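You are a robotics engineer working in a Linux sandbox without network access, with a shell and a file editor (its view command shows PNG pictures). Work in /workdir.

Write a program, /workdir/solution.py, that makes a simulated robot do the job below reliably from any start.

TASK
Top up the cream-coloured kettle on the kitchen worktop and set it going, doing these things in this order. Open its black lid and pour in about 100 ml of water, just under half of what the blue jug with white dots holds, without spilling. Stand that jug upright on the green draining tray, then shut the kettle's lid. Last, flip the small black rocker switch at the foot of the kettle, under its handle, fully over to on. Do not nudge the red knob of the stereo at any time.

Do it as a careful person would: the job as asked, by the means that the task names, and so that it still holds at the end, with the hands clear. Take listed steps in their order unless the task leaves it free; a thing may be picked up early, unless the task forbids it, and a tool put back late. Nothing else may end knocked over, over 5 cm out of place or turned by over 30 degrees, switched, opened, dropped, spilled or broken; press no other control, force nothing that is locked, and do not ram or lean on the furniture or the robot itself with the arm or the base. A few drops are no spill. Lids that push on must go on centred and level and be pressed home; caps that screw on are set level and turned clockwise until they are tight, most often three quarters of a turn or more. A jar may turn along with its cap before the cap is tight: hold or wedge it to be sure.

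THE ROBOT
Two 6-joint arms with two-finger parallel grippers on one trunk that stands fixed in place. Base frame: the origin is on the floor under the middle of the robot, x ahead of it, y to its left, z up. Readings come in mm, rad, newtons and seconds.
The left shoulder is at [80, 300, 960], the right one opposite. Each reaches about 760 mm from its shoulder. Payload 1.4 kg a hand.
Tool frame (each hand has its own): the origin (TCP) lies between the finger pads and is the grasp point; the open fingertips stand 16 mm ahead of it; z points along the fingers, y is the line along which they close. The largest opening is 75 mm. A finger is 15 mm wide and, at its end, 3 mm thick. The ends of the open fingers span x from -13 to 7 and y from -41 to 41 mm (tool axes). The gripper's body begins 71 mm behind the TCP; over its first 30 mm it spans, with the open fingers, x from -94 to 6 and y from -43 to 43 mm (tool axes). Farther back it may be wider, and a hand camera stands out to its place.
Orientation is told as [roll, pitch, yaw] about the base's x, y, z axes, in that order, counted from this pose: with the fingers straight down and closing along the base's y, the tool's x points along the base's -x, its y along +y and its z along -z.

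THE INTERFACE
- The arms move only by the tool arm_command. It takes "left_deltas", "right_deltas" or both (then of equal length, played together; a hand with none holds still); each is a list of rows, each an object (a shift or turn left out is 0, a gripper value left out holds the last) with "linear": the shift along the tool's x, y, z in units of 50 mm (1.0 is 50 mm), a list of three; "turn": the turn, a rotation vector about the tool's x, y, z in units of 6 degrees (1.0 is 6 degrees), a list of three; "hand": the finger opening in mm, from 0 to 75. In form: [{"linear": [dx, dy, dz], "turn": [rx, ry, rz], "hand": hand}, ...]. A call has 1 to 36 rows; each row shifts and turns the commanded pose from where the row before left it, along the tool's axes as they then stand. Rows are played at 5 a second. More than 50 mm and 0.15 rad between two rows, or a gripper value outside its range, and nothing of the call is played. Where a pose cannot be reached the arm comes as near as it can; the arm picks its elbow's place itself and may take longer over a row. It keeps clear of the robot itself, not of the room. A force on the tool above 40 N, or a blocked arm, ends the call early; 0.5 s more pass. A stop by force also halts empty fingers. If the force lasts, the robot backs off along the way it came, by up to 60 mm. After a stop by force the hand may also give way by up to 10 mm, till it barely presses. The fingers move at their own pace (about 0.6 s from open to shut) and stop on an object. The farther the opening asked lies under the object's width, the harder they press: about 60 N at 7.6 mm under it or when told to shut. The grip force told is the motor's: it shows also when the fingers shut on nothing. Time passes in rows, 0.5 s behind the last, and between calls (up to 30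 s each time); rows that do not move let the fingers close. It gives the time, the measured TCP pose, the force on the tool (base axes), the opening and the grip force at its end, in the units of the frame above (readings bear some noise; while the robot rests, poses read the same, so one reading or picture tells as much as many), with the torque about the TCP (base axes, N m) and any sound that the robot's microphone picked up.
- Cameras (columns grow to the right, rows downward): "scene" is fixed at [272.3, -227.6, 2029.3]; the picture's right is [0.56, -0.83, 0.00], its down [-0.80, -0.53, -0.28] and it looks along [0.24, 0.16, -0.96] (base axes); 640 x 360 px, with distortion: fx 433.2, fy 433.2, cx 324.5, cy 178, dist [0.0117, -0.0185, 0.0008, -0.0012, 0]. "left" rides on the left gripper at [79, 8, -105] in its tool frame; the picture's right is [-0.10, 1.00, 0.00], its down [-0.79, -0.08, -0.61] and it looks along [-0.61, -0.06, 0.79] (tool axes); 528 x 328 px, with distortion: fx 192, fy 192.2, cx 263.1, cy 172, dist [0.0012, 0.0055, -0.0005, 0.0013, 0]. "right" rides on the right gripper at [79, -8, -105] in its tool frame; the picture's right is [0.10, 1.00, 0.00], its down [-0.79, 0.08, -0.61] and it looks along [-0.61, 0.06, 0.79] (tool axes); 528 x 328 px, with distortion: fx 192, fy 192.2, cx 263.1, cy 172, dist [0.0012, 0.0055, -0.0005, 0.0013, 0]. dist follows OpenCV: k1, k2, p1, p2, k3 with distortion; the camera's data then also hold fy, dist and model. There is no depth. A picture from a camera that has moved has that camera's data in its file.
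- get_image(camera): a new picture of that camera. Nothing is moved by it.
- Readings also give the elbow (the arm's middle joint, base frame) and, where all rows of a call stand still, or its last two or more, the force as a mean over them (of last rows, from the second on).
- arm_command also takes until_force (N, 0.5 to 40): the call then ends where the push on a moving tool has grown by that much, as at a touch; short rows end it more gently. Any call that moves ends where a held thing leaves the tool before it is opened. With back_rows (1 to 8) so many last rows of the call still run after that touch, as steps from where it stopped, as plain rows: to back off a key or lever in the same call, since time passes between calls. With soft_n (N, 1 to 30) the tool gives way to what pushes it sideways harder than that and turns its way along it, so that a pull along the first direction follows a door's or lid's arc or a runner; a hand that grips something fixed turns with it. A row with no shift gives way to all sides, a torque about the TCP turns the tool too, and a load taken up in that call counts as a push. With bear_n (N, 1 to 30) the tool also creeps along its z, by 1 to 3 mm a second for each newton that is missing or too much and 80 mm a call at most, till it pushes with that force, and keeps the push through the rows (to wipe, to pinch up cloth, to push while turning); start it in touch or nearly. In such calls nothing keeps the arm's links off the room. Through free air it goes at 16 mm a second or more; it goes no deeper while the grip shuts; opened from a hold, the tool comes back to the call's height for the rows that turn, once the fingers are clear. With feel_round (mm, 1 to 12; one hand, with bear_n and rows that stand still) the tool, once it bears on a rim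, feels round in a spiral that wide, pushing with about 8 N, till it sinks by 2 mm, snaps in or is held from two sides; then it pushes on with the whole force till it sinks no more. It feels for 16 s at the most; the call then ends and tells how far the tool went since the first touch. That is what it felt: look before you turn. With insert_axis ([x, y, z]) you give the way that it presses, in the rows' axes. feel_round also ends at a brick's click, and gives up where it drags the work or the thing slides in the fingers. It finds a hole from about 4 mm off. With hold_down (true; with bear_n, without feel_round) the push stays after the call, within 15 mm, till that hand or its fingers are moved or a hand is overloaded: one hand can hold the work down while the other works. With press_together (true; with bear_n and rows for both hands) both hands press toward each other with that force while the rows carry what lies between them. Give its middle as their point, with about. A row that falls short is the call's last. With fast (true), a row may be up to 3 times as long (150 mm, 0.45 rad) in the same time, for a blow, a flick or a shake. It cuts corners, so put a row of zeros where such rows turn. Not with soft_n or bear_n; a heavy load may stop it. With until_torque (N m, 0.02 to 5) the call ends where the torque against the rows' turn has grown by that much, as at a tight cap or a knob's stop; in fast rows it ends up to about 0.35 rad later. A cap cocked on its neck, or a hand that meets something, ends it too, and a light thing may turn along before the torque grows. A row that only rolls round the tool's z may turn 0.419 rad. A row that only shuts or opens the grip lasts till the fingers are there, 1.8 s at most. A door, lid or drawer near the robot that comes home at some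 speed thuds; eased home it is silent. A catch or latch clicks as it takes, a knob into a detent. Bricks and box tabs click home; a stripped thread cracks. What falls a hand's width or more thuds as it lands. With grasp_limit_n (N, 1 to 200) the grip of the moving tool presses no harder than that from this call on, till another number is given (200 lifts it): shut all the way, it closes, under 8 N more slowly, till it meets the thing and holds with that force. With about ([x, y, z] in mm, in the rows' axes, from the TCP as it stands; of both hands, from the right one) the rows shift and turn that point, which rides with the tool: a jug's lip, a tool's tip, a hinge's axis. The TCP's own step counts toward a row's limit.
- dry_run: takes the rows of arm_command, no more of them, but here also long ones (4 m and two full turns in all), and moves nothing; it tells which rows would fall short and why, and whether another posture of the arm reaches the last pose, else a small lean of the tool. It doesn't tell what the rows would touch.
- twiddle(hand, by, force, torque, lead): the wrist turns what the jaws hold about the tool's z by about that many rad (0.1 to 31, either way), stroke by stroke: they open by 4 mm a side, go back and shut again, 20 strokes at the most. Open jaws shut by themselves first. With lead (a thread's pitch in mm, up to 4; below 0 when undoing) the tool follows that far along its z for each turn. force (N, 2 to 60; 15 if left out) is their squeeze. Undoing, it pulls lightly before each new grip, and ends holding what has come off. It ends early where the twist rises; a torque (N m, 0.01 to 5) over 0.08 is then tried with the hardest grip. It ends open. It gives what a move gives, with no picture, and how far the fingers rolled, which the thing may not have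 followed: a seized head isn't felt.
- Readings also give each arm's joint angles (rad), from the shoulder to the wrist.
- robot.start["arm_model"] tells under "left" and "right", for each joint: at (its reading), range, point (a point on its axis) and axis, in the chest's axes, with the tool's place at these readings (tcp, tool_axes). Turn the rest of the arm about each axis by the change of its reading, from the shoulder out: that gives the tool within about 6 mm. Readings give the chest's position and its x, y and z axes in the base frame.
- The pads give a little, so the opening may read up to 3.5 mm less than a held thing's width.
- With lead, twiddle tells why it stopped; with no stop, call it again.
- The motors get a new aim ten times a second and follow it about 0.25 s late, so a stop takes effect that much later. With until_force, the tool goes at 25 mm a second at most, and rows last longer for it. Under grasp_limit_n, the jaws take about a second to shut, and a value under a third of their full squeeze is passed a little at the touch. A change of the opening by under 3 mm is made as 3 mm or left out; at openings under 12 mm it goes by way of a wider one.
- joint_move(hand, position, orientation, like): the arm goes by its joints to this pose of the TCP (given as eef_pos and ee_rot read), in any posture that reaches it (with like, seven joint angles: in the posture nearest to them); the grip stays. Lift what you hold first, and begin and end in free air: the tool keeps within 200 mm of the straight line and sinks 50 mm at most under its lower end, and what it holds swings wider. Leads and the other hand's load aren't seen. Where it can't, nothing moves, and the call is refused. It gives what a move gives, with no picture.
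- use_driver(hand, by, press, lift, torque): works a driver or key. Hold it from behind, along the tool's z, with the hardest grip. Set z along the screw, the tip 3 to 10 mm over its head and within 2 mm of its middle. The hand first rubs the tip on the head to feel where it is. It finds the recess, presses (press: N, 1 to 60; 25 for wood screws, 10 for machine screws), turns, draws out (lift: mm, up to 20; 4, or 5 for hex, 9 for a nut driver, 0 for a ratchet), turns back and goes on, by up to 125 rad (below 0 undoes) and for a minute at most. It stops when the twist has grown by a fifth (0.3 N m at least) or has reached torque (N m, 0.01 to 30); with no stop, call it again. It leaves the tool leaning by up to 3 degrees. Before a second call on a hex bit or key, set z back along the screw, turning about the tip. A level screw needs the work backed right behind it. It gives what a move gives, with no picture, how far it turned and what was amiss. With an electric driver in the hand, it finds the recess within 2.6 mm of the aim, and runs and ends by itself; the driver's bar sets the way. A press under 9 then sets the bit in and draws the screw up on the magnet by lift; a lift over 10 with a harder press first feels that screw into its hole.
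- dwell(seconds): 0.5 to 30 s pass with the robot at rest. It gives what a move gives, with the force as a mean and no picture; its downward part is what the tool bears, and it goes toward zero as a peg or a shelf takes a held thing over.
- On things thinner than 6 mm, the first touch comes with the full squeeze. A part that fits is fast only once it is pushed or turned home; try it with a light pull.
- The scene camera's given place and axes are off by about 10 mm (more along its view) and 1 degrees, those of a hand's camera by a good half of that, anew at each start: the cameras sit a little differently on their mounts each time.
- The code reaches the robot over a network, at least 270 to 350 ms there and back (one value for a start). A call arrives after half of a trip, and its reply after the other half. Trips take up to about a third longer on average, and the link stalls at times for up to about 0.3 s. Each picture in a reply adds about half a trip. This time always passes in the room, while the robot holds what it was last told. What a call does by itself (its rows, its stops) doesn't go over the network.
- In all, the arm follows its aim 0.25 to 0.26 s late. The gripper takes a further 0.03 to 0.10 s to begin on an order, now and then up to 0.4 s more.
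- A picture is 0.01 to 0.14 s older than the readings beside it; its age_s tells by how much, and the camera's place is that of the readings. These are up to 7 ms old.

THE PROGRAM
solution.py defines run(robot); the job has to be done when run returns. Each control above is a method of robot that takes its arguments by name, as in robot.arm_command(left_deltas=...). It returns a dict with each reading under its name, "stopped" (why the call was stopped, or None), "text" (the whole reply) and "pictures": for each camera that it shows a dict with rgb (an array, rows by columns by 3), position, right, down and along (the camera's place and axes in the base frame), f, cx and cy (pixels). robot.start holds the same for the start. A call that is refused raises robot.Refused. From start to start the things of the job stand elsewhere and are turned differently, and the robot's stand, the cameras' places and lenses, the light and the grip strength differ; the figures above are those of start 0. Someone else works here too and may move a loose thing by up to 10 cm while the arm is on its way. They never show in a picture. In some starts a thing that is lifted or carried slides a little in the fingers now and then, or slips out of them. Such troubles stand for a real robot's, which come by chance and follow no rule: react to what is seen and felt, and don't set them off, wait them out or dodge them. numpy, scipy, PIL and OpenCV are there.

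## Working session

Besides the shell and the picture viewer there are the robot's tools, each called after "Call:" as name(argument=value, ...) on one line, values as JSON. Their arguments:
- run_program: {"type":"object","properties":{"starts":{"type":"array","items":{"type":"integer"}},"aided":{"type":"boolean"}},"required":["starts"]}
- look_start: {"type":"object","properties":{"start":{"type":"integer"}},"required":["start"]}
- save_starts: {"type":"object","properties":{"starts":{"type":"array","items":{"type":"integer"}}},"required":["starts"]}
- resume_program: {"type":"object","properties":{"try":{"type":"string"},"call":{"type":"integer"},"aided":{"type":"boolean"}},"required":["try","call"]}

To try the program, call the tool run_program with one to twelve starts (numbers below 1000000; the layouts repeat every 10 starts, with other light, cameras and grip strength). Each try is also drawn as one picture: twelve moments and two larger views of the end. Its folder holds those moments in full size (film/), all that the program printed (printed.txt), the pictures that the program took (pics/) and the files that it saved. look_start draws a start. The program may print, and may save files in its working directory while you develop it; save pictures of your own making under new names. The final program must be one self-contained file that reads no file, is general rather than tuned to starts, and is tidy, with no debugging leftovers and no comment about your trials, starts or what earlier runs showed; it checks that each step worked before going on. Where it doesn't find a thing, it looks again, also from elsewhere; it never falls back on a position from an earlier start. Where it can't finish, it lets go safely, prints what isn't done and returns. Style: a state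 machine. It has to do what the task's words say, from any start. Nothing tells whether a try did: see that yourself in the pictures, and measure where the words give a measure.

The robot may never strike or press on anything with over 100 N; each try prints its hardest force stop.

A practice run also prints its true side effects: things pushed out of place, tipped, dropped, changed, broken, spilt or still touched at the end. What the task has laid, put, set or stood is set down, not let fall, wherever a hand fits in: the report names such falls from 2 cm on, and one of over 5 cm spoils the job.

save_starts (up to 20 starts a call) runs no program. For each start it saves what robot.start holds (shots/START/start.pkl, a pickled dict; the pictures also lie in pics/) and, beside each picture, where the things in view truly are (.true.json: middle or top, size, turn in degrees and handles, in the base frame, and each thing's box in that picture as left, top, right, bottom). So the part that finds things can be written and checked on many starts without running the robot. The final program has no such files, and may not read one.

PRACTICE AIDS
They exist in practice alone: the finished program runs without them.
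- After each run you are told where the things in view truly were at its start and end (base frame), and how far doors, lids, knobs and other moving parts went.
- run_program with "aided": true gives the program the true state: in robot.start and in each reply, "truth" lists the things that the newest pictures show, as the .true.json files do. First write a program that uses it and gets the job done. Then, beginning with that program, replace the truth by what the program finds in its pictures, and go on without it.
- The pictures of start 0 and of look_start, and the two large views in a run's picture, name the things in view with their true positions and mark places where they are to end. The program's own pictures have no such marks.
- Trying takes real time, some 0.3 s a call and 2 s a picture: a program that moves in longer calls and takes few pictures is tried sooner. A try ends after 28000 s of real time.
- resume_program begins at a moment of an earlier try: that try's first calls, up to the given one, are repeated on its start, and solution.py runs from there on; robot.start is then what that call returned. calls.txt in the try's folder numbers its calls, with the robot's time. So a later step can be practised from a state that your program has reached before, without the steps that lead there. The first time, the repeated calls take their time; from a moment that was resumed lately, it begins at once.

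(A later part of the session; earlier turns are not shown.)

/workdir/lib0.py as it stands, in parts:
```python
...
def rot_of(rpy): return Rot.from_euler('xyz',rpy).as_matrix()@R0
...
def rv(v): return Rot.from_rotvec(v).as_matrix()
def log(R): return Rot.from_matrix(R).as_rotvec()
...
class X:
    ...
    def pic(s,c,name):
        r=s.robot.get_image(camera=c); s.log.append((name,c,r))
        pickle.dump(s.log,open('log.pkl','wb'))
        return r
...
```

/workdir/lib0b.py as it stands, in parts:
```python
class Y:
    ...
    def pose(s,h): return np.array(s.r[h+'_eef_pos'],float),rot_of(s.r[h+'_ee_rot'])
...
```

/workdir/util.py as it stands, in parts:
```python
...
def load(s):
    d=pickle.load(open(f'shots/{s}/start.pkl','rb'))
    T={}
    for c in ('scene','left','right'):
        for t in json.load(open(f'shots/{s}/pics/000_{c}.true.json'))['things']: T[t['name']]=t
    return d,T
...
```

View /workdir/pics/z.png

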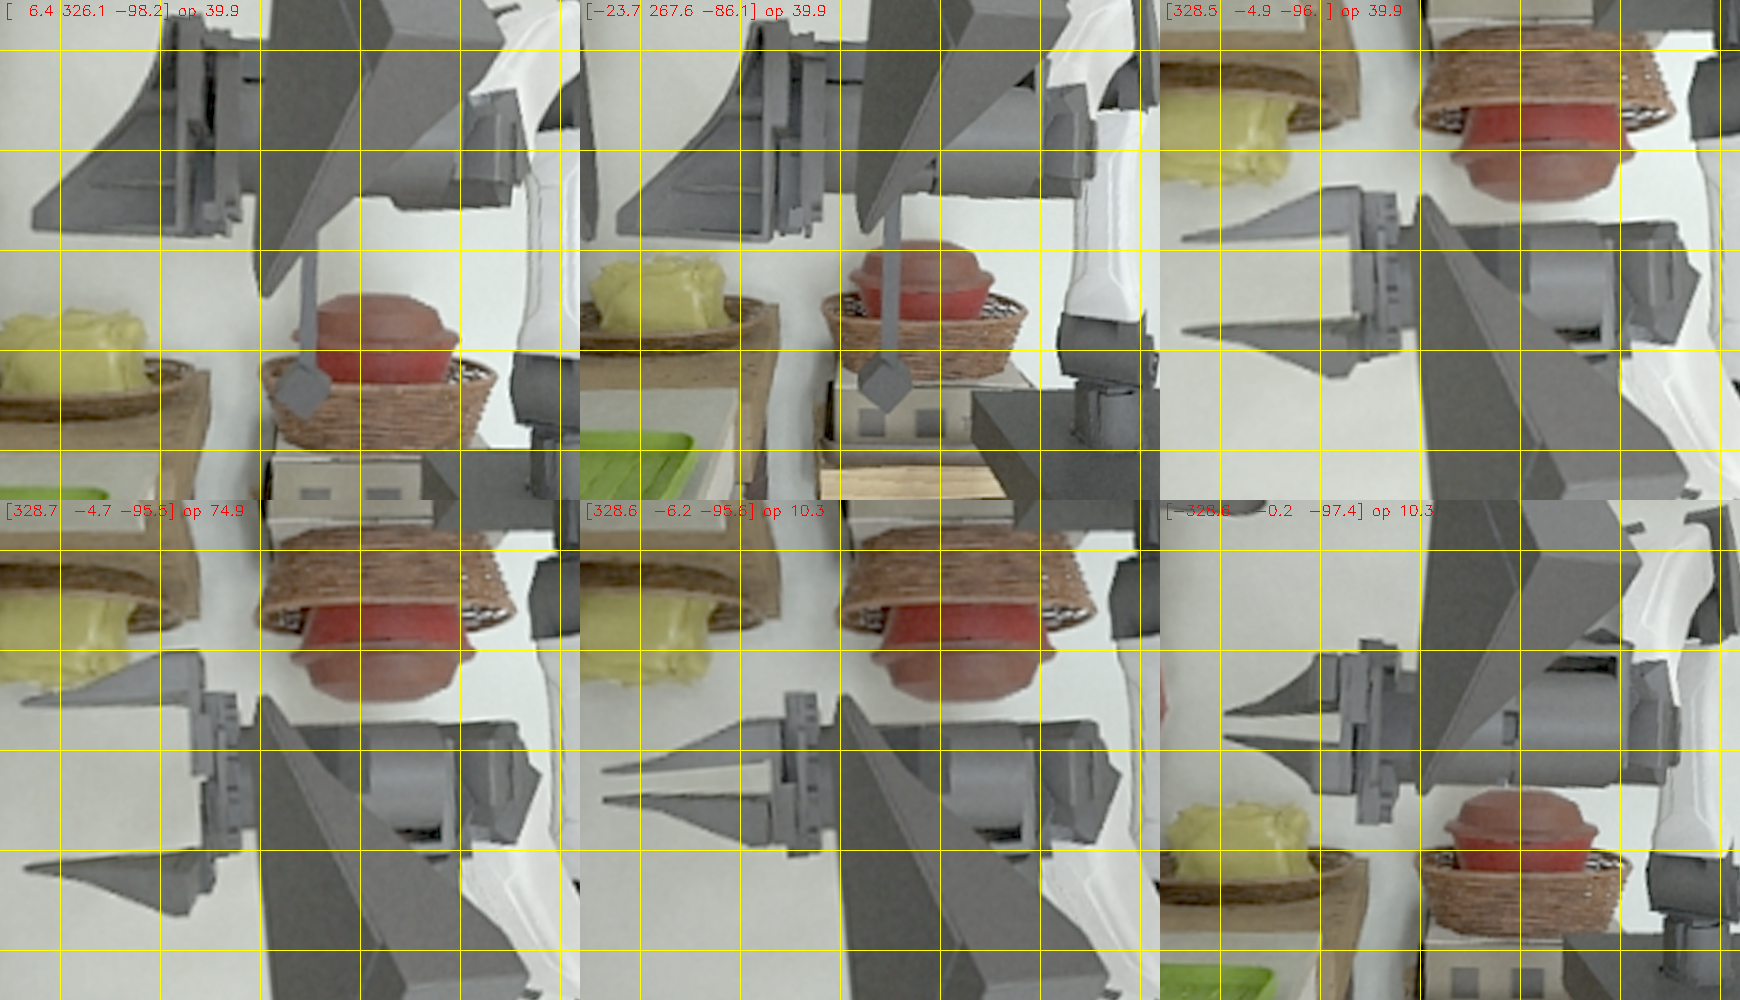

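```bash
cd /workdir; cat > vis0.py <<'E'
import numpy as np, cv2
from lib0 import rv,log,rot_of
class View:
    def __init__(s,pic,tool=None,opening=75):
        s.rgb=pic['rgb'];s.pos=np.array(pic['position'],float)
        A=np.stack([pic['right'],pic['down'],pic['along']],1);u,_,v=np.linalg.svd(A);s.R=u@v
        s.K=np.array([[pic['f'],0,pic['cx']],[0,pic.get('fy',pic['f']),pic['cy']],[0,0,1.]]);s.dist=np.array(pic['dist'],float)
        s.h,s.w=s.rgb.shape[:2];s.free=np.ones((s.h,s.w),np.uint8)
        if tool is not None:
            p,R=tool;g=opening/2
            parts=[[(x,y,z) for x in(-94,8) for y in(-45,45) for z in(-62,-75)]]
            for k in(-1,1):
                parts.append([(x,k*y,z) for x,y,z in[(7,g,16),(-13,g,16),(7,g+3,16),(-13,g+3,16),(7,g,-65),(-94,g,-65),(-94,g,-50),(7,g+28,-65),(7,g+28,-52),(-94,g+28,-52)]])
            for P in parts:
                u=s.project(np.array(P)@R.T+p,False)
                cv2.fillConvexPoly(s.free,cv2.convexHull(np.round(u).astype(np.int32)),0)
            s.free=cv2.erode(s.free,np.ones((17,17),np.uint8))
    def project(s,P,dist=True):
        c=(np.asarray(P,float)-s.pos)@s.R;z=np.maximum(c[...,2],1.);x=c[...,0]/z;y=c[...,1]/z
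        if dist:
            k1,k2,p1,p2,k3=s.dist;r=np.minimum(x*x+y*y,4);g=1+r*(k1+r*(k2+r*k3))
            x,y=x*g+2*p1*x*y+p2*(r+2*x*x),y*g+p1*(r+2*y*y)+2*p2*x*y
        return np.stack([s.K[0,0]*x+s.K[0,2],s.K[1,1]*y+s.K[1,2]],-1)
    def rays(s,u):
        n=cv2.undistortPoints(np.asarray(u,float).reshape(-1,1,2),s.K,s.dist).reshape(-1,2)
        d=np.c_[n,np.ones(len(n))]@s.R.T
        return d/np.linalg.norm(d,axis=1)[:,None]
def manhattan(v,draw=None):
    g=cv2.cvtColor(v.rgb,cv2.COLOR_RGB2GRAY).astype(np.float32)
    g=np.clip(255*np.sqrt(g/np.percentile(g,99)),0,255).astype(np.uint8)
    seg=cv2.createLineSegmentDetector().detect(g)[0].reshape(-1,2,2).astype(float)
    ln=np.linalg.norm(seg[:,0]-seg[:,1],axis=1)
    m=np.round(seg.mean(1)).astype(int)
    ok=(ln>14)&(v.free[m[:,1].clip(0,v.h-1),m[:,0].clip(0,v.w-1)]>0)
    seg=seg[ok];ln=ln[ok]
    a=v.rays(seg[:,0]);b=v.rays(seg[:,1]);n=np.cross(a,b);n/=np.linalg.norm(n,axis=1)[:,None]
    mid=a+b;mid/=np.linalg.norm(mid,axis=1)[:,None]
    sig=np.hypot(0.005,0.35/ln)
    def resid(Q):
        far=np.sqrt(np.maximum(1-(mid@Q)**2,0.02))
        return (n@Q)/far,far
    gr=np.radians(np.arange(-8,8.1,1.));W=np.stack(np.meshgrid(gr,gr,gr),-1).reshape(-1,3)
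    from scipy.spatial.transform import Rotation as Rot
    Qs=Rot.from_rotvec(W).as_matrix()
    e=np.abs(resid(Qs)[0]).min(2)
    sc=(np.exp(-.5*(e/np.hypot(sig,0.012))**2)*ln).sum(1)
    Q=Qs[np.argmax(sc)]
    for it in range(15):
        r,far=resid(Q);k=np.abs(r).argmin(1);i=np.arange(len(k));r=r[i,k]
        J=np.cross(Q.T[k],n)/far[i,k][:,None]
        w=1/sig**2/(1+(r/sig/1.5)**2)**2
        H=J.T@(J*w[:,None])+np.eye(3)/0.1**2
        Q=rv(-np.linalg.solve(H,J.T@(w*r)))@Q
    if draw is not None:
        for s_,kk,rr,ss in zip(seg,k,r,sig):
            col=[(0,0,255),(0,255,0),(255,0,0)][kk] if abs(rr)<2*ss else (200,200,200)
            cv2.line(draw,tuple(np.round(s_[0]).astype(int)),tuple(np.round(s_[1]).astype(int)),col,1)
    return Q.T,np.sqrt(np.diag(np.linalg.inv(H)))
def views(run):
    import pickle,glob
    out=[]
    for n,c,r,s in pickle.load(open(glob.glob(f'runs/{run:03d}_*/log.pkl')[0],'rb')):
        if c=='scene': v=View(r['pictures'][c])
        else:
            v=View(r['pictures'][c],(np.array(s[c+'_eef_pos']),rot_of(s[c+'_ee_rot'])),s[c+'_opening'])
            v.tool=(np.array(s[c+'_eef_pos']),rot_of(s[c+'_ee_rot']));v.q=s[c+'_joint angles']
        v.cam=c;v.name=n;v.T={t['name']:t for t in r.get('truth',[])};v.state=s;out.append(v)
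    return out
E
python3 - <<'E'
from vis0 import *
np.set_printoptions(precision=2,suppress=True,linewidth=200)
ims=[]
for run in (5,6):
  for v in views(run):
    if v.cam=='scene':continue
    im=v.rgb[...,::-1].copy();im[v.free==0]//=2
    Q,sd=manhattan(v,im)
    print(run,v.cam,v.state['t'],np.degrees(log(Q)),'tool frame',np.degrees(v.tool[1].T@log(Q)),np.degrees(sd),np.array(v.q))
    ims.append(im[::-1,::-1])
ims=[ims[i] for i in (0,4,8,10,14,18)]
cv2.imwrite('pics/z.png',np.vstack([np.hstack(ims[:3]),np.hstack(ims[3:])]))
E
```

```text
5 left 16.0 [-5.82  2.09  1.12] tool frame [ 0.78  0.99 -6.16] [0.12 0.12 0.21] [0.36 0.12 0.   1.71 0.04 1.73 0.05]
5 left 19.7 [-5.73  2.15  0.89] tool frame [ 0.98  1.14 -6.  ] [0.15 0.16 0.19] [ 0.34  0.35  0.    1.55 -0.02  1.73  0.05]
5 left 23.5 [-5.76  2.05  1.01] tool frame [ 0.84  1.06 -6.05] [0.15 0.14 0.22] [ 0.33  0.35  0.    1.54 -0.01  1.73  0.05]
5 left 26.0 [-5.88  1.32  1.5 ] tool frame [ 0.9   0.72 -6.1 ] [0.12 0.16 0.17] [ 0.43  0.43  0.    1.31  0.21  1.92 -0.21]
5 left 30.0 [-5.75 -0.35  1.24] tool frame [ 0.63 -0.31 -5.85] [0.1  0.16 0.14] [ 0.56  0.58  0.    1.02  0.37  2.2  -0.58]
5 left 33.0 [-5.57 -0.75  0.58] tool frame [ 0.79 -0.66 -5.56] [0.1  0.18 0.2 ] [ 0.65  0.75  0.    0.8   0.43  2.4  -0.88]
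5 left 35.9 [-5.36 -1.65  0.14] tool frame [-0.02 -0.98 -5.52] [0.1  0.24 0.2 ] [ 0.7   0.84  0.    0.74  0.33  2.51 -1.16]
5 left 40.8 [-5.26 -1.45  0.54] tool frame [ 0.08 -0.74 -5.43] [0.12 0.31 0.25] [ 0.82  0.68  0.    1.    0.36  2.61 -1.06]
5 left 46.0 [-4.89  2.15  4.3 ] tool frame [ 0.13 -0.07 -6.85] [0.13 0.13 0.16] [ 0.17  0.18  0.    1.05  1.06  1.38 -0.17]
6 right 33.0 [-4.62  1.44 -0.6 ] tool frame [ 2.83  1.46 -3.69] [0.11 0.13 0.16] [ 0.59  0.45  0.    1.8  -0.07  2.07  0.33]
6 right 36.0 [-4.35  1.73  0.46] tool frame [ 1.78  1.73 -3.99] [0.12 0.12 0.26] [ 0.53  0.68  0.    1.6  -0.12  2.03  0.29]
6 left 39.3 [-5.05  4.44  2.77] tool frame [ 1.56 -0.37 -7.1 ] [0.16 0.17 0.1 ] [ 0.45  0.23  0.    2.02 -0.05  1.3  -0.19]
6 right 42.8 [-4.24  1.88  0.4 ] tool frame [ 1.78  1.89 -3.86] [0.12 0.1  0.19] [ 0.48  0.83  0.    1.34 -0.02  1.98  0.26]
6 left 42.8 [-3.42  4.58  3.38] tool frame [ 0.45  0.86 -6.57] [0.19 0.15 0.12] [ 0.45  0.23  0.    2.02 -0.05  1.3  -0.19]
6 right 45.6 [-4.03  2.05  0.47] tool frame [ 1.63  2.05 -3.72] [0.1  0.12 0.24] [ 0.48  0.84  0.    1.33 -0.02  1.98  0.26]
6 left 45.6 [-3.52  4.51  3.37] tool frame [ 0.47  0.74 -6.58] [0.13 0.15 0.11] [ 0.45  0.23  0.    2.02 -0.05  1.3  -0.19]
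6 right 48.9 [-4.6   1.76  0.21] tool frame [ 2.23  1.76 -4.02] [0.13 0.13 0.26] [0.48 0.83 0.   1.29 0.07 1.98 0.26]
6 left 48.9 [-4.13  4.36  2.91] tool frame [ 1.04  0.2  -6.59] [0.15 0.16 0.1 ] [ 0.45  0.23  0.    2.02 -0.05  1.3  -0.19]
6 right 60.0 [-3.38  1.17 -0.26] tool frame [ 1.19  3.02 -1.53] [0.06 0.08 0.07] [ 0.37  0.16  0.    2.4  -0.45  1.31 -0.16]
6 left 67.7 [-5.    2.96  2.6 ] tool frame [-1.17  1.1  -6.16] [0.08 0.07 0.07] [0.55 0.3  0.   1.84 0.06 1.74 1.79]
6 left 69.9 [-4.98  3.03  2.56] tool frame [-1.23  1.11 -6.14] [0.08 0.09 0.07] [0.56 0.41 0.   1.75 0.03 1.74 1.8 ]
6 left 71.7 [-4.92  3.02  2.66] tool frame [-1.27  1.04 -6.14] [0.07 0.07 0.06] [ 0.57  0.34  0.    1.92 -0.05  1.75  1.8 ]
```

View /workdir/pics/z.png

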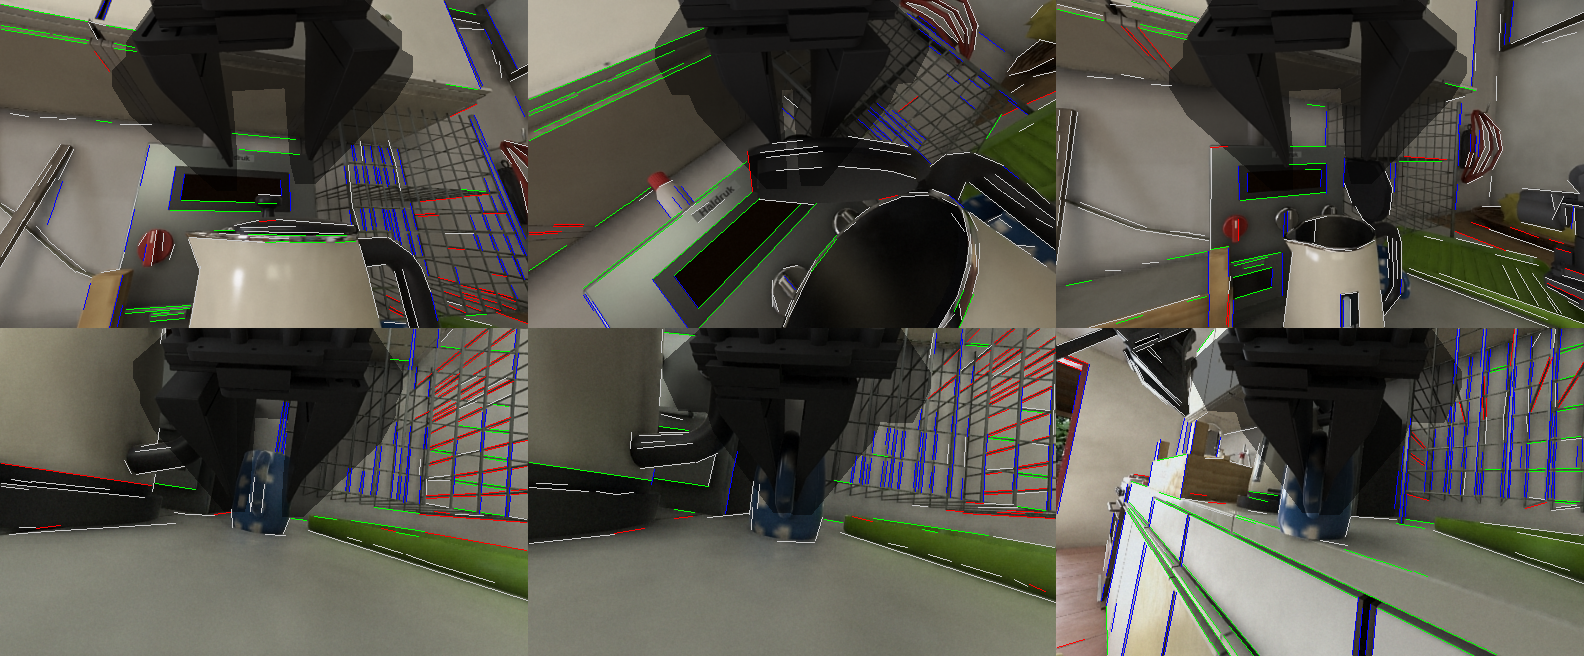

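```bash
cd /workdir; python3 - <<'E'
from vis0 import *
from util import load
ims=[]
for s,h in [(0,'left'),(1,'left'),(2,'left'),(3,'right'),(4,'right'),(5,'right')]:
    d,T=load(s);p=np.array(d[h+'_eef_pos']);R=rot_of(d[h+'_ee_rot']);v=View(d['pictures'][h],(p,R));g=d[h+'_opening']/2
    print(s,h,R.T@(v.pos-p),v.K[0,0],v.K[:2,2])
    z=3;x0,y0=160,140
    im=cv2.resize((255*(v.rgb[y0:y0+130,x0:x0+210,::-1]/255.)**.6).astype(np.uint8),None,fx=z,fy=z,interpolation=cv2.INTER_CUBIC)
    for k in(-1,1):
        for P in([(7,g,16),(-13,g,16),(-55,g,-28),(-94,g,-50)],[(7,g,16),(7,g,-62)],[(7,g+3,16),(7,g+27,-52)]):
            u=(v.project((np.array(P)*[1,k,1])@R.T+p)-[x0,y0]+.5)*z-.5
            cv2.polylines(im,[np.round(u).astype(np.int32)],False,(0,255,255),1)
    ims.append(im)
cv2.imwrite('pics/z.png',np.vstack([np.hstack(ims[:3]),np.hstack(ims[3:])]))
E
```

```text
0 left [  78.6    8.2 -105.4] 192.0 [263.1 172. ]
1 left [  78.9    7.4 -105.4] 192.0 [263.1 172. ]
2 left [  79.2    8.4 -105.4] 192.0 [263.1 172. ]
3 right [  80.1   -6.8 -104.3] 192.0 [263.1 172. ]
4 right [  80.8   -8.6 -104.6] 192.0 [263.1 172. ]
5 right [  79.8   -9.1 -104.4] 192.0 [263.1 172. ]
```

View /workdir/pics/z.png

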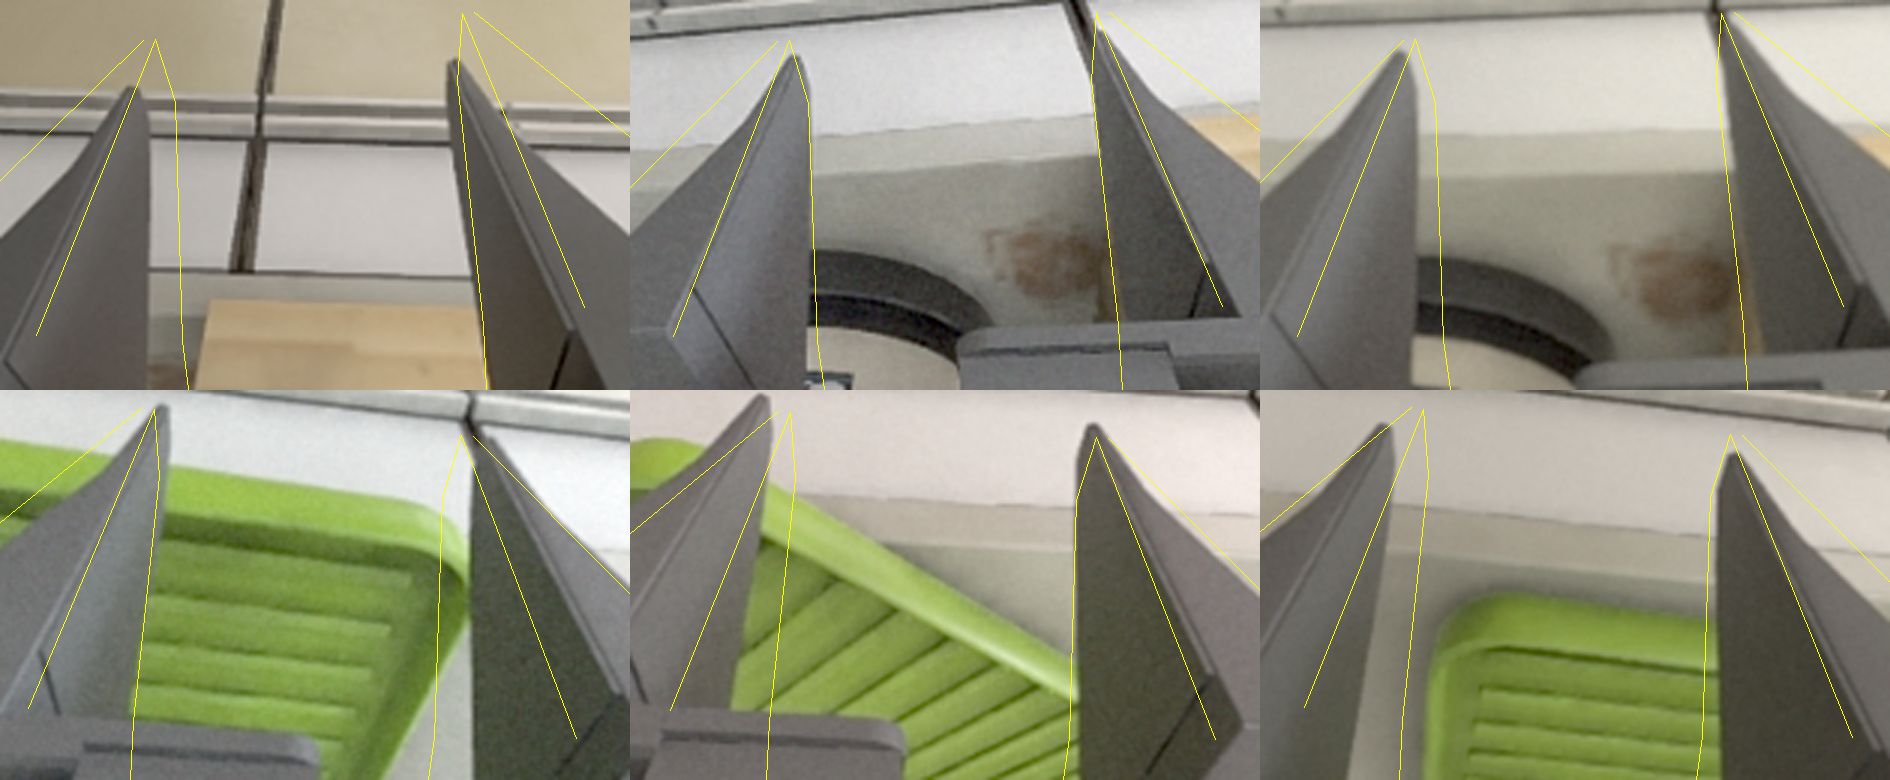

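```bash
cd /workdir; mkdir -p src; cat > src/a_geom.py <<'E'
import itertools

import cv2
import numpy as np
from scipy.spatial.transform import Rotation

UP = np.array([0.0, 0.0, 1.0])
TOOL_DOWN = np.diag([-1.0, 1.0, -1.0])


# ------------------------------------------------------------------ geometry

def vec(*values):
    return np.array(values, float)


def unit(v):
    return v / np.maximum(np.linalg.norm(v, axis=-1, keepdims=True), 1e-9)


def turn(rotvec):
    return cv2.Rodrigues(np.asarray(rotvec, float))[0]


def rotvec_of(matrix):
    return Rotation.from_matrix(matrix).as_rotvec()


def about(axis, degrees):
    return turn(np.radians(degrees) * np.asarray(axis, float))


def heading(degrees):
    return vec(np.cos(np.radians(degrees)), np.sin(np.radians(degrees)), 0)


def bearing(v):
    return np.degrees(np.arctan2(v[1], v[0]))


def wrap(degrees):
    return (degrees + 180) % 360 - 180


def aim(azimuth, dip, roll=0.0):
    """Tool axes with the fingers pointing along azimuth, dip degrees below level."""
    return about(UP, azimuth) @ about([0, 1, 0], dip - 90) @ TOOL_DOWN @ about(UP, roll)


def grid(*axes):
    return np.array(list(itertools.product(*axes)), float)


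class Pose:
    """A rigid frame: pose(points) maps points out of it, a @ b chains two."""

    def __init__(self, p=(0, 0, 0), R=np.eye(3)):
        self.p, self.R = np.array(p, float), np.array(R, float)

    def __call__(self, points):
        return np.asarray(points, float) @ self.R.T + self.p

    def __matmul__(self, other):
        return Pose(self(other.p), self.R @ other.R)

    def inv(self):
        return Pose(-self.R.T @ self.p, self.R.T)

    def shifted(self, by):
        return Pose(self.p + by, self.R)

    def turned(self, rotation, centre):
        return Pose(centre + rotation @ (self.p - centre), rotation @ self.R)

    def toward(self, other, part):
        return Pose(self.p + part * (other.p - self.p),
                    self.R @ turn(part * rotvec_of(self.R.T @ other.R)))

    def gap(self, other):
        """Distance in mm and angle in degrees to another pose."""
        return (np.linalg.norm(other.p - self.p),
                np.degrees(np.linalg.norm(rotvec_of(self.R.T @ other.R))))

    @property
    def yaw(self):
        return bearing(self.R[:, 0])

    @property
    def tilt(self):
        return np.degrees(np.arccos(np.clip(self.R[2, 2], -1, 1)))


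def standing(x, y, z, yaw):
    return Pose((x, y, z), about(UP, yaw))


E
cat > src/b_view.py <<'E'
# ------------------------------------------------------------------ pictures

class View:
    """One picture, with the camera's pose and the pixels that the own hand leaves free."""

    def __init__(self, picture):
        self.rgb = picture["rgb"]
        self.height, self.width = self.rgb.shape[:2]
        u, _, v = np.linalg.svd(np.stack([picture[k] for k in ("right", "down", "along")], 1))
        self.camera = Pose(picture["position"], u @ v)
        self.K = np.array([[picture["f"], 0, picture["cx"]],
                           [0, picture.get("fy", picture["f"]), picture["cy"]], [0, 0, 1.0]])
        self.dist = np.array(picture.get("dist", np.zeros(5)), float)
        self.free = np.ones((self.height, self.width), np.uint8)
        smooth = cv2.GaussianBlur(self.rgb.astype(np.float32), (0, 0), 0.7)
        self.colour = smooth / smooth.reshape(-1, 3).mean()
        self.light = np.sqrt(self.colour.mean(2))
        red, green, blue = np.moveaxis(self.colour, 2, 0)
        self.blue = (blue - red) / (blue + red + 0.15)
        self.green = (green - blue) / (green + blue + 0.15)

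    def project(self, points):
        c = (np.asarray(points, float) - self.camera.p) @ self.camera.R
        x, y = np.moveaxis(c[..., :2] / np.maximum(c[..., 2:], 1.0), -1, 0)
        k1, k2, p1, p2, k3 = self.dist
        r = np.minimum(x * x + y * y, 4.0)
        gain = 1 + r * (k1 + r * (k2 + r * k3))
        x, y = (x * gain + 2 * p1 * x * y + p2 * (r + 2 * x * x),
                y * gain + 2 * p2 * x * y + p1 * (r + 2 * y * y))
        return np.stack([self.K[0, 0] * x + self.K[0, 2], self.K[1, 1] * y + self.K[1, 2]], -1)

    def rays(self, pixels):
        flat = cv2.undistortPoints(np.asarray(pixels, float).reshape(-1, 1, 2), self.K, self.dist)[:, 0]
        return unit(np.c_[flat, np.ones(len(flat))] @ self.camera.R.T)

    def sample(self, image, pixels, nearest=False):
        uv = np.clip(pixels, -99, 9999).astype(np.float32).reshape(len(pixels), -1, 2)
        out = cv2.remap(image, uv, None, cv2.INTER_NEAREST if nearest else cv2.INTER_LINEAR,
                        borderMode=cv2.BORDER_CONSTANT if nearest else cv2.BORDER_REPLICATE)
        return out.reshape(pixels.shape[:-1] + image.shape[2:])

    def shows(self, pixels):
        return self.sample(self.free, pixels, nearest=True) > 0

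    def cover(self, points, margin=3):
        """Mark the convex hull of some points in space as hidden."""
        hull = cv2.convexHull(np.clip(self.project(points), -9999, 9999).round().astype(np.int32))
        cv2.fillConvexPoly(self.free, hull, 0)
        cv2.polylines(self.free, [hull], True, 0, 2 * margin + 1)


def room_tilt(view, search=9):
    """The rotation that sets a camera square with the room's straight edges, and its doubt in degrees."""
    grey = np.clip(255 * view.light / np.percentile(view.light, 99), 0, 255).astype(np.uint8)
    found = cv2.createLineSegmentDetector().detect(grey)[0]
    ends = np.zeros((0, 2, 2)) if found is None else found.reshape(-1, 2, 2).astype(float)
    length = np.linalg.norm(ends[:, 0] - ends[:, 1], axis=1)
    ends, length = ends[length > 14], length[length > 14]
    if len(ends) < 10:
        return np.eye(3), 90.0
    length = length * view.shows(ends.mean(1)) + 1e-3
    a, b = view.rays(ends[:, 0]), view.rays(ends[:, 1])
    normal, middle = unit(np.cross(a, b)), unit(a + b)
    sigma = np.hypot(0.005, 0.35 / length)

    def misfit(axes):
        lever = np.sqrt(np.maximum(1 - (middle @ axes) ** 2, 0.02))
        return normal @ axes / lever, lever

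    steps = np.radians(np.arange(-search, search + 0.1, 1.0))
    tries = Rotation.from_rotvec(grid(steps, steps, steps)).as_matrix()
    least = np.abs(misfit(tries)[0]).min(2)
    axes = tries[np.argmax((length * np.exp(-0.5 * (least / np.hypot(sigma, 0.012)) ** 2)).sum(1))]
    rows = np.arange(len(ends))
    for _ in range(15):
        error, lever = misfit(axes)
        which = np.abs(error).argmin(1)
        error = error[rows, which]
        jacobian = np.cross(axes.T[which], normal) / lever[rows, which, None]
        weight = 1 / sigma ** 2 / (1 + (error / sigma / 1.5) ** 2) ** 2
        hessian = jacobian.T @ (jacobian * weight[:, None]) + 100 * np.eye(3)
        axes = turn(-np.linalg.solve(hessian, jacobian.T @ (weight * error))) @ axes
    return axes.T, np.degrees(np.sqrt(np.trace(np.linalg.inv(hessian))))


# ------------------------------------------------------------------ outlines and their fit

DARK, ANY, BRIGHT = 1, 0, -1    # how the inner side of an edge compares with the outer


def edge(points, inner, kind, seen=True):
    """Rows of an outline: point, next point along, a point on the inner side, kind, visible."""
    points = np.asarray(points, float)
    rows = np.empty((len(points), 11))
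    rows[:, 0:3], rows[:, 3:6] = points, points + unit(np.gradient(points, axis=0))
    rows[:, 6:9], rows[:, 9], rows[:, 10] = inner, kind, seen
    return rows


def placed(pose, rows):
    return np.c_[pose(rows[:, :9].reshape(-1, 3)).reshape(-1, 9), rows[:, 9:]]


def polyline(corners, count):
    corners = np.asarray(corners, float)
    at = np.linspace(0, len(corners) - 1, 2 * count + 1)[1::2]
    return np.stack([np.interp(at, np.arange(len(corners)), c) for c in corners.T], 1)


def ring(radius, z, degrees):
    a = np.radians(degrees)
    return np.stack(np.broadcast_arrays(radius * np.cos(a), radius * np.sin(a), z), -1)


def flanks(profile, count, eye, kind):
    """Both silhouettes of a turned shape with the given (radius, height) profile."""
    radius, z = polyline(profile, count).T
    cosine = (radius - np.gradient(radius, z) * (z - eye[2])) / max(np.hypot(eye[0], eye[1]), 1.0)
    half = np.degrees(np.arccos(np.clip(cosine, -0.99, 0.99)))
    return np.vstack([edge(ring(radius, z, bearing(eye) + side * half), ring(0, z, 0), kind, np.abs(cosine) < 0.9)
                      for side in (-1, 1)])


def tube(corners, radius, count, eye, kind):
    """Both silhouettes of a round bar."""
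    middle = polyline(corners, count)
    across = np.cross(unit(np.gradient(middle, axis=0)), unit(middle - eye))
    return np.vstack([edge(middle + side * radius * unit(across), middle, kind,
                           np.linalg.norm(across, axis=1) > 0.4) for side in (-1, 1)])


def hide_behind(rows, eye, profile):
    """Mark the rows that a turned shape hides from the eye."""
    radius, z = np.array(profile, float).T
    way = rows[:, None, :3] + unit(eye - rows[:, :3])[:, None] * np.arange(4, 200, 6.0)[:, None]
    inside = np.hypot(way[..., 0], way[..., 1]) < np.interp(way[..., 2], z, radius, 0, 0) - 1
    rows[:, 10] *= ~inside.any(1)
    return rows


def in_picture(view, rows):
    """Pixels and outward normals of an outline."""
    pixel = view.project(rows[:, 0:3])
    normal = unit(view.project(rows[:, 3:6]) - pixel)[:, ::-1] * [1, -1]
    outward = np.sum(normal * (pixel - view.project(rows[:, 6:9])), 1)
    return pixel, normal * np.where(outward < 0, -1, 1)[:, None]


def find_edges(view, image, pixel, normal, kind, reach):
    """Offset and height of the best step in the image along each normal."""
    along = np.arange(-reach - 1, reach + 1.1, 0.5)
    line = pixel[:, None] + normal[:, None] * along[:, None]
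    side = (normal[:, ::-1] * [1, -1])[:, None]
    profile = sum(view.sample(image, line + k * side) for k in (-1, 0, 1)) / 3
    step = profile[:, 4:] - profile[:, :-4]
    step = np.where(kind[:, None] == ANY, np.abs(step), kind[:, None] * step)
    along = along[2:-2]
    peak = (step[:, 1:-1] >= step[:, :-2]) & (step[:, 1:-1] >= step[:, 2:])
    merit = peak * np.sqrt(np.maximum(step[:, 1:-1], 0)) * np.exp(-0.7 * (along[1:-1] / reach) ** 2)
    i, best = np.arange(len(pixel)), merit.argmax(1) + 1
    before, top, after = step[i, best - 1], step[i, best], step[i, best + 1]
    offset = along[best] + 0.25 * np.clip((after - before) / np.maximum(2 * top - before - after, 1e-6), -1, 1)
    return offset, top * (merit.max(1) > 0)


def search_outline(view, image, rows, shifts, contrast, blur):
    """The score of an outline under each of many shifts in space."""
    rows = rows[rows[:, 10] > 0]
    smooth = cv2.GaussianBlur(image, (0, 0), blur)
    normal = in_picture(view, rows)[1] * blur * 1.3
    pixel = view.project(rows[:, :3] + shifts[:, None])
    step = view.sample(smooth, pixel + normal) - view.sample(smooth, pixel - normal)
    step = np.where(rows[:, 9] == ANY, 0.5 * np.abs(step), rows[:, 9] * step)
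    return (np.tanh(step / contrast) * view.shows(pixel)).sum(1)


def fit_outline(view, image, outline, start, sigma, contrast, reaches=(7, 5, 4, 3, 2, 2)):
    """Fit the numbers behind outline(numbers) to the image's edges.

    Returns the numbers, the share of the visible outline that lies on an edge, and their doubt.
    """
    start, sigma = np.array(start, float), np.array(sigma, float)
    move = np.zeros(len(start))
    for reach in reaches:
        numbers = start + sigma * move
        rows = outline(numbers)
        pixel, normal = in_picture(view, rows)
        visible = (rows[:, 10] > 0) & view.shows(pixel)
        offset, height = find_edges(view, image, pixel, normal, rows[:, 9], reach)
        trust = visible * np.clip(height / contrast - 0.3, 0, 1)
        jacobian = np.stack([np.sum((view.project(outline(numbers + 0.01 * d)[:, :3]) - pixel) * normal, 1) / 0.01
                             for d in np.diag(sigma)], 1)
        change = np.zeros(len(start))
        for _ in range(6):
            error = offset - jacobian @ change
            weight = 2 * trust / (1 + (error / (0.35 * reach + 0.2)) ** 2) ** 2
            hessian = jacobian.T @ (jacobian * weight[:, None]) + np.eye(len(start))
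            change = np.linalg.solve(hessian, jacobian.T @ (weight * offset) - move)
        move += change
    share = np.sum(trust * (np.abs(error) < 1.2)) / max(visible.sum(), 12)
    return start + sigma * move, share, sigma * np.sqrt(np.diag(np.linalg.inv(hessian)))


E
cat > dev.py <<'E'
import glob,pickle,json
for f in sorted(glob.glob('/workdir/src/[a-e]_*.py')): exec(compile(open(f).read(),f,'exec'))
np.set_printoptions(precision=2,suppress=True,linewidth=200)
def start_of(s):
    d=pickle.load(open(f'shots/{s}/start.pkl','rb'));T={}
    for c in ('scene','left','right'):
        for t in json.load(open(f'shots/{s}/pics/000_{c}.true.json'))['things']: T[t['name']]=t
    return d,T
def read_pose(r,h): return Pose(r[h+'_eef_pos'],Rotation.from_euler('xyz',r[h+'_ee_rot']).as_matrix()@TOOL_DOWN)
def draw(view,rows,z=3,size=None,gamma=.65,centre=None,flip=True,col=(0,255,255),extra=None):
    px=view.project(rows[:,:3]);ok=(rows[:,10]>0);sh=view.shows(px)
    inb=ok&(px[:,0]>0)&(px[:,0]<view.width)&(px[:,1]>0)&(px[:,1]<view.height)
    w,h=size or (210,160)
    c=np.array(centre) if centre is not None else ((px[inb].min(0)+px[inb].max(0))/2 if inb.any() else np.array([264,164]))
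    x0,y0=(c-[w/2,h/2]).round().astype(int)
    im=cv2.copyMakeBorder(view.rgb[...,::-1],400,400,400,400,0)[y0+400:y0+400+h,x0+400:x0+400+w]
    im=cv2.resize((255*(im/255.)**gamma).astype(np.uint8),(int(w*z),int(h*z)),interpolation=cv2.INTER_CUBIC)
    for u,s in zip(px[ok],sh[ok]):
        cv2.circle(im,tuple((((u-[x0,y0]+.5)*z-.5)*8).round().astype(int)),10,col if s else (0,0,255),-1,cv2.LINE_AA,3)
    if extra is not None:
        for u in extra: cv2.circle(im,tuple((((u-[x0,y0]+.5)*z-.5)*8).round().astype(int)),10,(255,0,255),-1,cv2.LINE_AA,3)
    return np.ascontiguousarray(im[::-1,::-1]) if flip else im
def tile(ims,cols=3,out='pics/z.png'):
    ims=list(ims)
    while len(ims)%cols: ims.append(ims[0]*0)
    cv2.imwrite(out,np.vstack([np.hstack(ims[i:i+cols]) for i in range(0,len(ims),cols)]))
def label(im,t): cv2.putText(im,str(t),(4,14),0,.45,(0,0,0),3);cv2.putText(im,str(t),(4,14),0,.45,(255,255,255),1);return im
E
cat > fitfing.py <<'E'
from dev import *
ZO=[15,6,-3,-14,-28,-42];ZI=[14,0,-15,-30,-42]
def fingers(g,sh):
    t=sh[:6];s=sh[6:11];out=[]
    for k in(-1,1):
        f=vec(1,k,1)
        P=polyline([(7,g+a,z) for a,z in zip(t,ZO)],20)*f;out.append(edge(P,P-f*[0,3,0],DARK))
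        P=polyline([(a,g,z) for a,z in zip(s,ZI)],16)*f;out.append(edge(P,P+f*[3,3,0],DARK))
        P=polyline([(6,g,16),(s[0],g,16)],4)*f;out.append(edge(P,P+f*[0,3,0],DARK))
        P=polyline([(7,g+.5,sh[11]),(7,g+2,sh[11])],2)*f;out.append(edge(P,P-[0,0,3],DARK))
    return np.vstack(out)
sh=vec(2,4.5,7,11,16.5,22,-11,-25,-41,-58,-78,15.5)
data=[]
for s in range(20):
    d,T=start_of(s)
    for h in('left','right'):
        v=View(d['pictures'][h]);v.camera=read_pose(d,h).inv()@v.camera
        data.append((v,d[h+'_opening']/2,h))
def mount(v,x): return Pose(x[:3])@Pose().turned(turn(np.radians(x[3:6])),v.camera.p)
X=[]
for v,g,h in data:
    st=np.arange(-14,14.1,2);S=grid(st,st,st)
    sc=search_outline(v,v.light,fingers(g,sh),S,.15,1.5)-.02*(S**2).sum(1)
    X.append(np.r_[S[sc.argmax()],0,0,0])
for it in range(5):
    D=[];res=[]
    for i,(v,g,h) in enumerate(data):
        x,q,sd=fit_outline(v,v.light,lambda x:placed(mount(v,x),fingers(g,sh)),X[i],[5,5,5,.5,.5,.5],.08,(4,3,2,2))
        X[i]=np.r_[x[:3],0,0,0];res.append(np.r_[x,q])
        s2,q,sd=fit_outline(v,v.light,lambda s:placed(mount(v,x),fingers(g,s)),sh,np.ones(12)*3,.08,(3,2,2));D.append(s2)
    sh=np.median(D,0);res=np.array(res);print(sh,'mean',res.mean(0),'sd',res.std(0),res[:,6].min())
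print(res[::2].mean(0),res[1::2].mean(0))
tile([draw(v,placed(mount(v,r),fingers(g,sh))) for (v,g,h),r in list(zip(data,res))[:3]])
E
python3 fitfing.py
```

```text
[  3.27   4.89   6.4   10.63  16.56  22.3  -12.04 -23.02 -38.85 -57.96 -78.    15.5 ] mean [-1.46 -0.56 -6.56  0.05 -0.18 -0.04  0.56] sd [5.24 3.15 5.67 0.25 0.16 0.15 0.04] 0.44188370009263356
[  3.27   4.9    6.37  10.61  16.58  22.33 -12.7  -22.68 -34.43 -57.8  -78.    15.5 ] mean [-1.43 -0.63 -6.84  0.02 -0.15 -0.05  0.62] sd [5.38 3.1  5.88 0.27 0.25 0.14 0.04] 0.48939019682861506
[  3.27   4.88   6.35  10.61  16.59  22.33 -13.11 -23.11 -32.83 -57.48 -78.    15.5 ] mean [-1.36 -0.69 -7.01  0.   -0.16 -0.07  0.66] sd [5.39 3.1  5.89 0.28 0.26 0.13 0.04] 0.543830349544684
[  3.24   4.86   6.34  10.61  16.6   22.36 -13.28 -23.31 -32.33 -57.15 -78.    15.5 ] mean [-1.35 -0.69 -7.12 -0.01 -0.14 -0.07  0.67] sd [5.38 3.12 5.88 0.29 0.26 0.13 0.04] 0.5472846442035267
[  3.22   4.84   6.34  10.61  16.61  22.39 -13.31 -23.39 -32.19 -56.74 -78.    15.5 ] mean [-1.38 -0.7  -7.23 -0.01 -0.1  -0.07  0.67] sd [5.39 3.12 5.89 0.29 0.26 0.14 0.04] 0.5453320510330655
[-2.36 -0.58 -5.91 -0.05 -0.03 -0.08  0.69] [-0.4  -0.83 -8.54  0.04 -0.17 -0.07  0.66]
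```

View /workdir/pics/z.png

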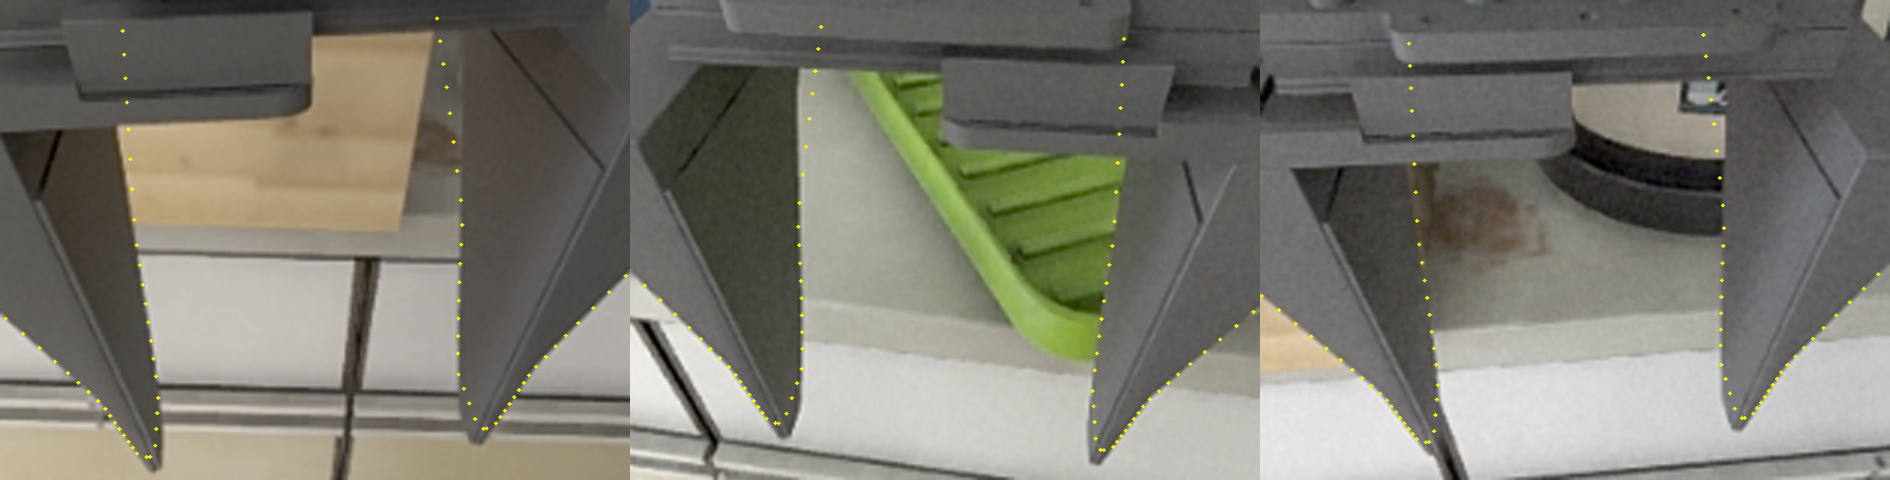

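```bash
cd /workdir; cat > fitfing.py <<'E'
from dev import *
ZO=[14,5,-3,-10,-25,-42];ZI=[16,8,0,-8,-16]
def fingers(g,sh):
    t=sh[:6];s=sh[6:11];out=[]
    for k in(-1,1):
        f=vec(1,k,1)
        P=polyline([(7,g+a,z) for a,z in zip(t,ZO)],20)*f;out.append(edge(P,P-f*[0,3,0],DARK))
        P=polyline([(a,g,z) for a,z in zip(s,ZI)],16)*f;out.append(edge(P,P+f*[3,3,0],DARK))
        P=polyline([(6,g+sh[12],16),(s[0],g,16)],5)*f;out.append(edge(P,P+f*[0,3,0],DARK))
        P=polyline([(7,g+.3,sh[11]),(7,g+2.2,sh[11])],4)*f;out.append(edge(P,P-[0,0,3],DARK))
    return np.vstack(out)
sh=vec(2.6,4,5.5,7.5,14,21,-9,-15,-22,-30,-40,16,0)
data=[]
for s in range(20):
    d,T=start_of(s)
    for h in('left','right'):
        v=View(d['pictures'][h]);v.camera=read_pose(d,h).inv()@v.camera
        data.append((v,d[h+'_opening']/2,h))
def mount(v,x): return Pose(x[:3])@Pose().turned(turn(np.radians(x[3:6])),v.camera.p)
X=[]
for v,g,h in data:
    st=np.arange(-16,16.1,2);S=grid(st,st,st)
    sc=search_outline(v,v.light,fingers(g,sh),S,.15,1.5)-.005*(S**2).sum(1)
    X.append(np.r_[S[sc.argmax()],0,0,0])
for it in range(8):
    D=[];res=[]
    for i,(v,g,h) in enumerate(data):
        x,q,sd=fit_outline(v,v.light,lambda x:placed(mount(v,x),fingers(g,sh)),X[i],[5,5,5,.3,.3,.3],.08,(4,3,2,2))
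        X[i]=np.r_[x[:3],0,0,0];res.append(np.r_[x,q])
    res=np.array(res);m=res.mean(0)[:6]*(1 if it<0 else 0)
    for i,(v,g,h) in enumerate(data):
        s2,q,sd=fit_outline(v,v.light,lambda s:placed(mount(v,res[i,:6]-m),fingers(g,s)),sh,[2]*6+[8]*5+[.01,.5],.08,(4,3,2,2));D.append(s2)
    sh=np.median(D,0);print(sh,'mean',res.mean(0),'sd',res.std(0),res[:,6].min())
print(res[::2].mean(0),res[1::2].mean(0))
tile([draw(v,placed(mount(v,r),fingers(g,sh))) for (v,g,h),r in list(zip(data,res))[:3]])
E
python3 fitfing.py
```

```text
[  2.53   4.14   5.56   7.24  13.81  21.02  -8.53 -15.42 -21.09 -26.26 -31.78  16.    -0.57] mean [-1.72 -0.6  -4.08 -0.04  0.21  0.02  0.78] sd [5.4  3.09 6.16 0.19 0.16 0.12 0.04] 0.6919251470433341
[  2.53   4.13   5.55   7.13  13.64  20.91  -8.08 -14.89 -20.72 -25.81 -30.91  16.    -0.99] mean [-1.82 -0.63 -3.62 -0.04  0.22 -0.    0.91] sd [5.39 3.06 6.03 0.21 0.15 0.13 0.05] 0.7787764056523641
[  2.5    4.11   5.52   7.05  13.53  20.78  -7.61 -14.43 -20.39 -25.45 -30.49  16.    -1.14] mean [-1.88 -0.62 -3.19 -0.04  0.22 -0.    0.93] sd [5.4  3.02 5.99 0.22 0.15 0.13 0.06] 0.7798849723074172
[  2.48   4.07   5.52   6.98  13.43  20.69  -7.34 -14.14 -20.22 -25.28 -30.22  16.    -1.14] mean [-1.88 -0.61 -2.89 -0.04  0.2  -0.    0.93] sd [5.41 3.02 5.99 0.23 0.16 0.14 0.06] 0.7889319624503455
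[  2.46   4.06   5.51   6.93  13.35  20.59  -7.11 -13.94 -20.06 -25.16 -30.1   16.    -1.1 ] mean [-1.85 -0.61 -2.68 -0.04  0.17  0.    0.93] sd [5.41 3.01 5.99 0.23 0.16 0.14 0.06] 0.7894839390118916
[  2.45   4.05   5.5    6.89  13.27  20.52  -7.01 -13.81 -19.97 -24.95 -30.    16.    -1.04] mean [-1.8  -0.6  -2.48 -0.04  0.14  0.    0.93] sd [5.41 3.02 5.98 0.23 0.17 0.15 0.06] 0.7878468327389824
[  2.46   4.06   5.49   6.86  13.22  20.46  -6.86 -13.66 -19.9  -24.86 -29.95  16.    -0.99] mean [-1.76 -0.6  -2.32 -0.03  0.11  0.    0.93] sd [5.41 3.02 5.98 0.23 0.17 0.15 0.06] 0.7859746026992798
[  2.47   4.05   5.49   6.83  13.18  20.39  -6.68 -13.54 -19.83 -24.78 -29.88  16.    -0.93] mean [-1.72 -0.59 -2.18 -0.03  0.08  0.    0.93] sd [5.42 3.02 5.98 0.23 0.17 0.15 0.06] 0.784658016761144
[-2.69 -0.41 -0.79 -0.04  0.12 -0.    0.94] [-0.75 -0.78 -3.58 -0.02  0.03  0.    0.93]
```

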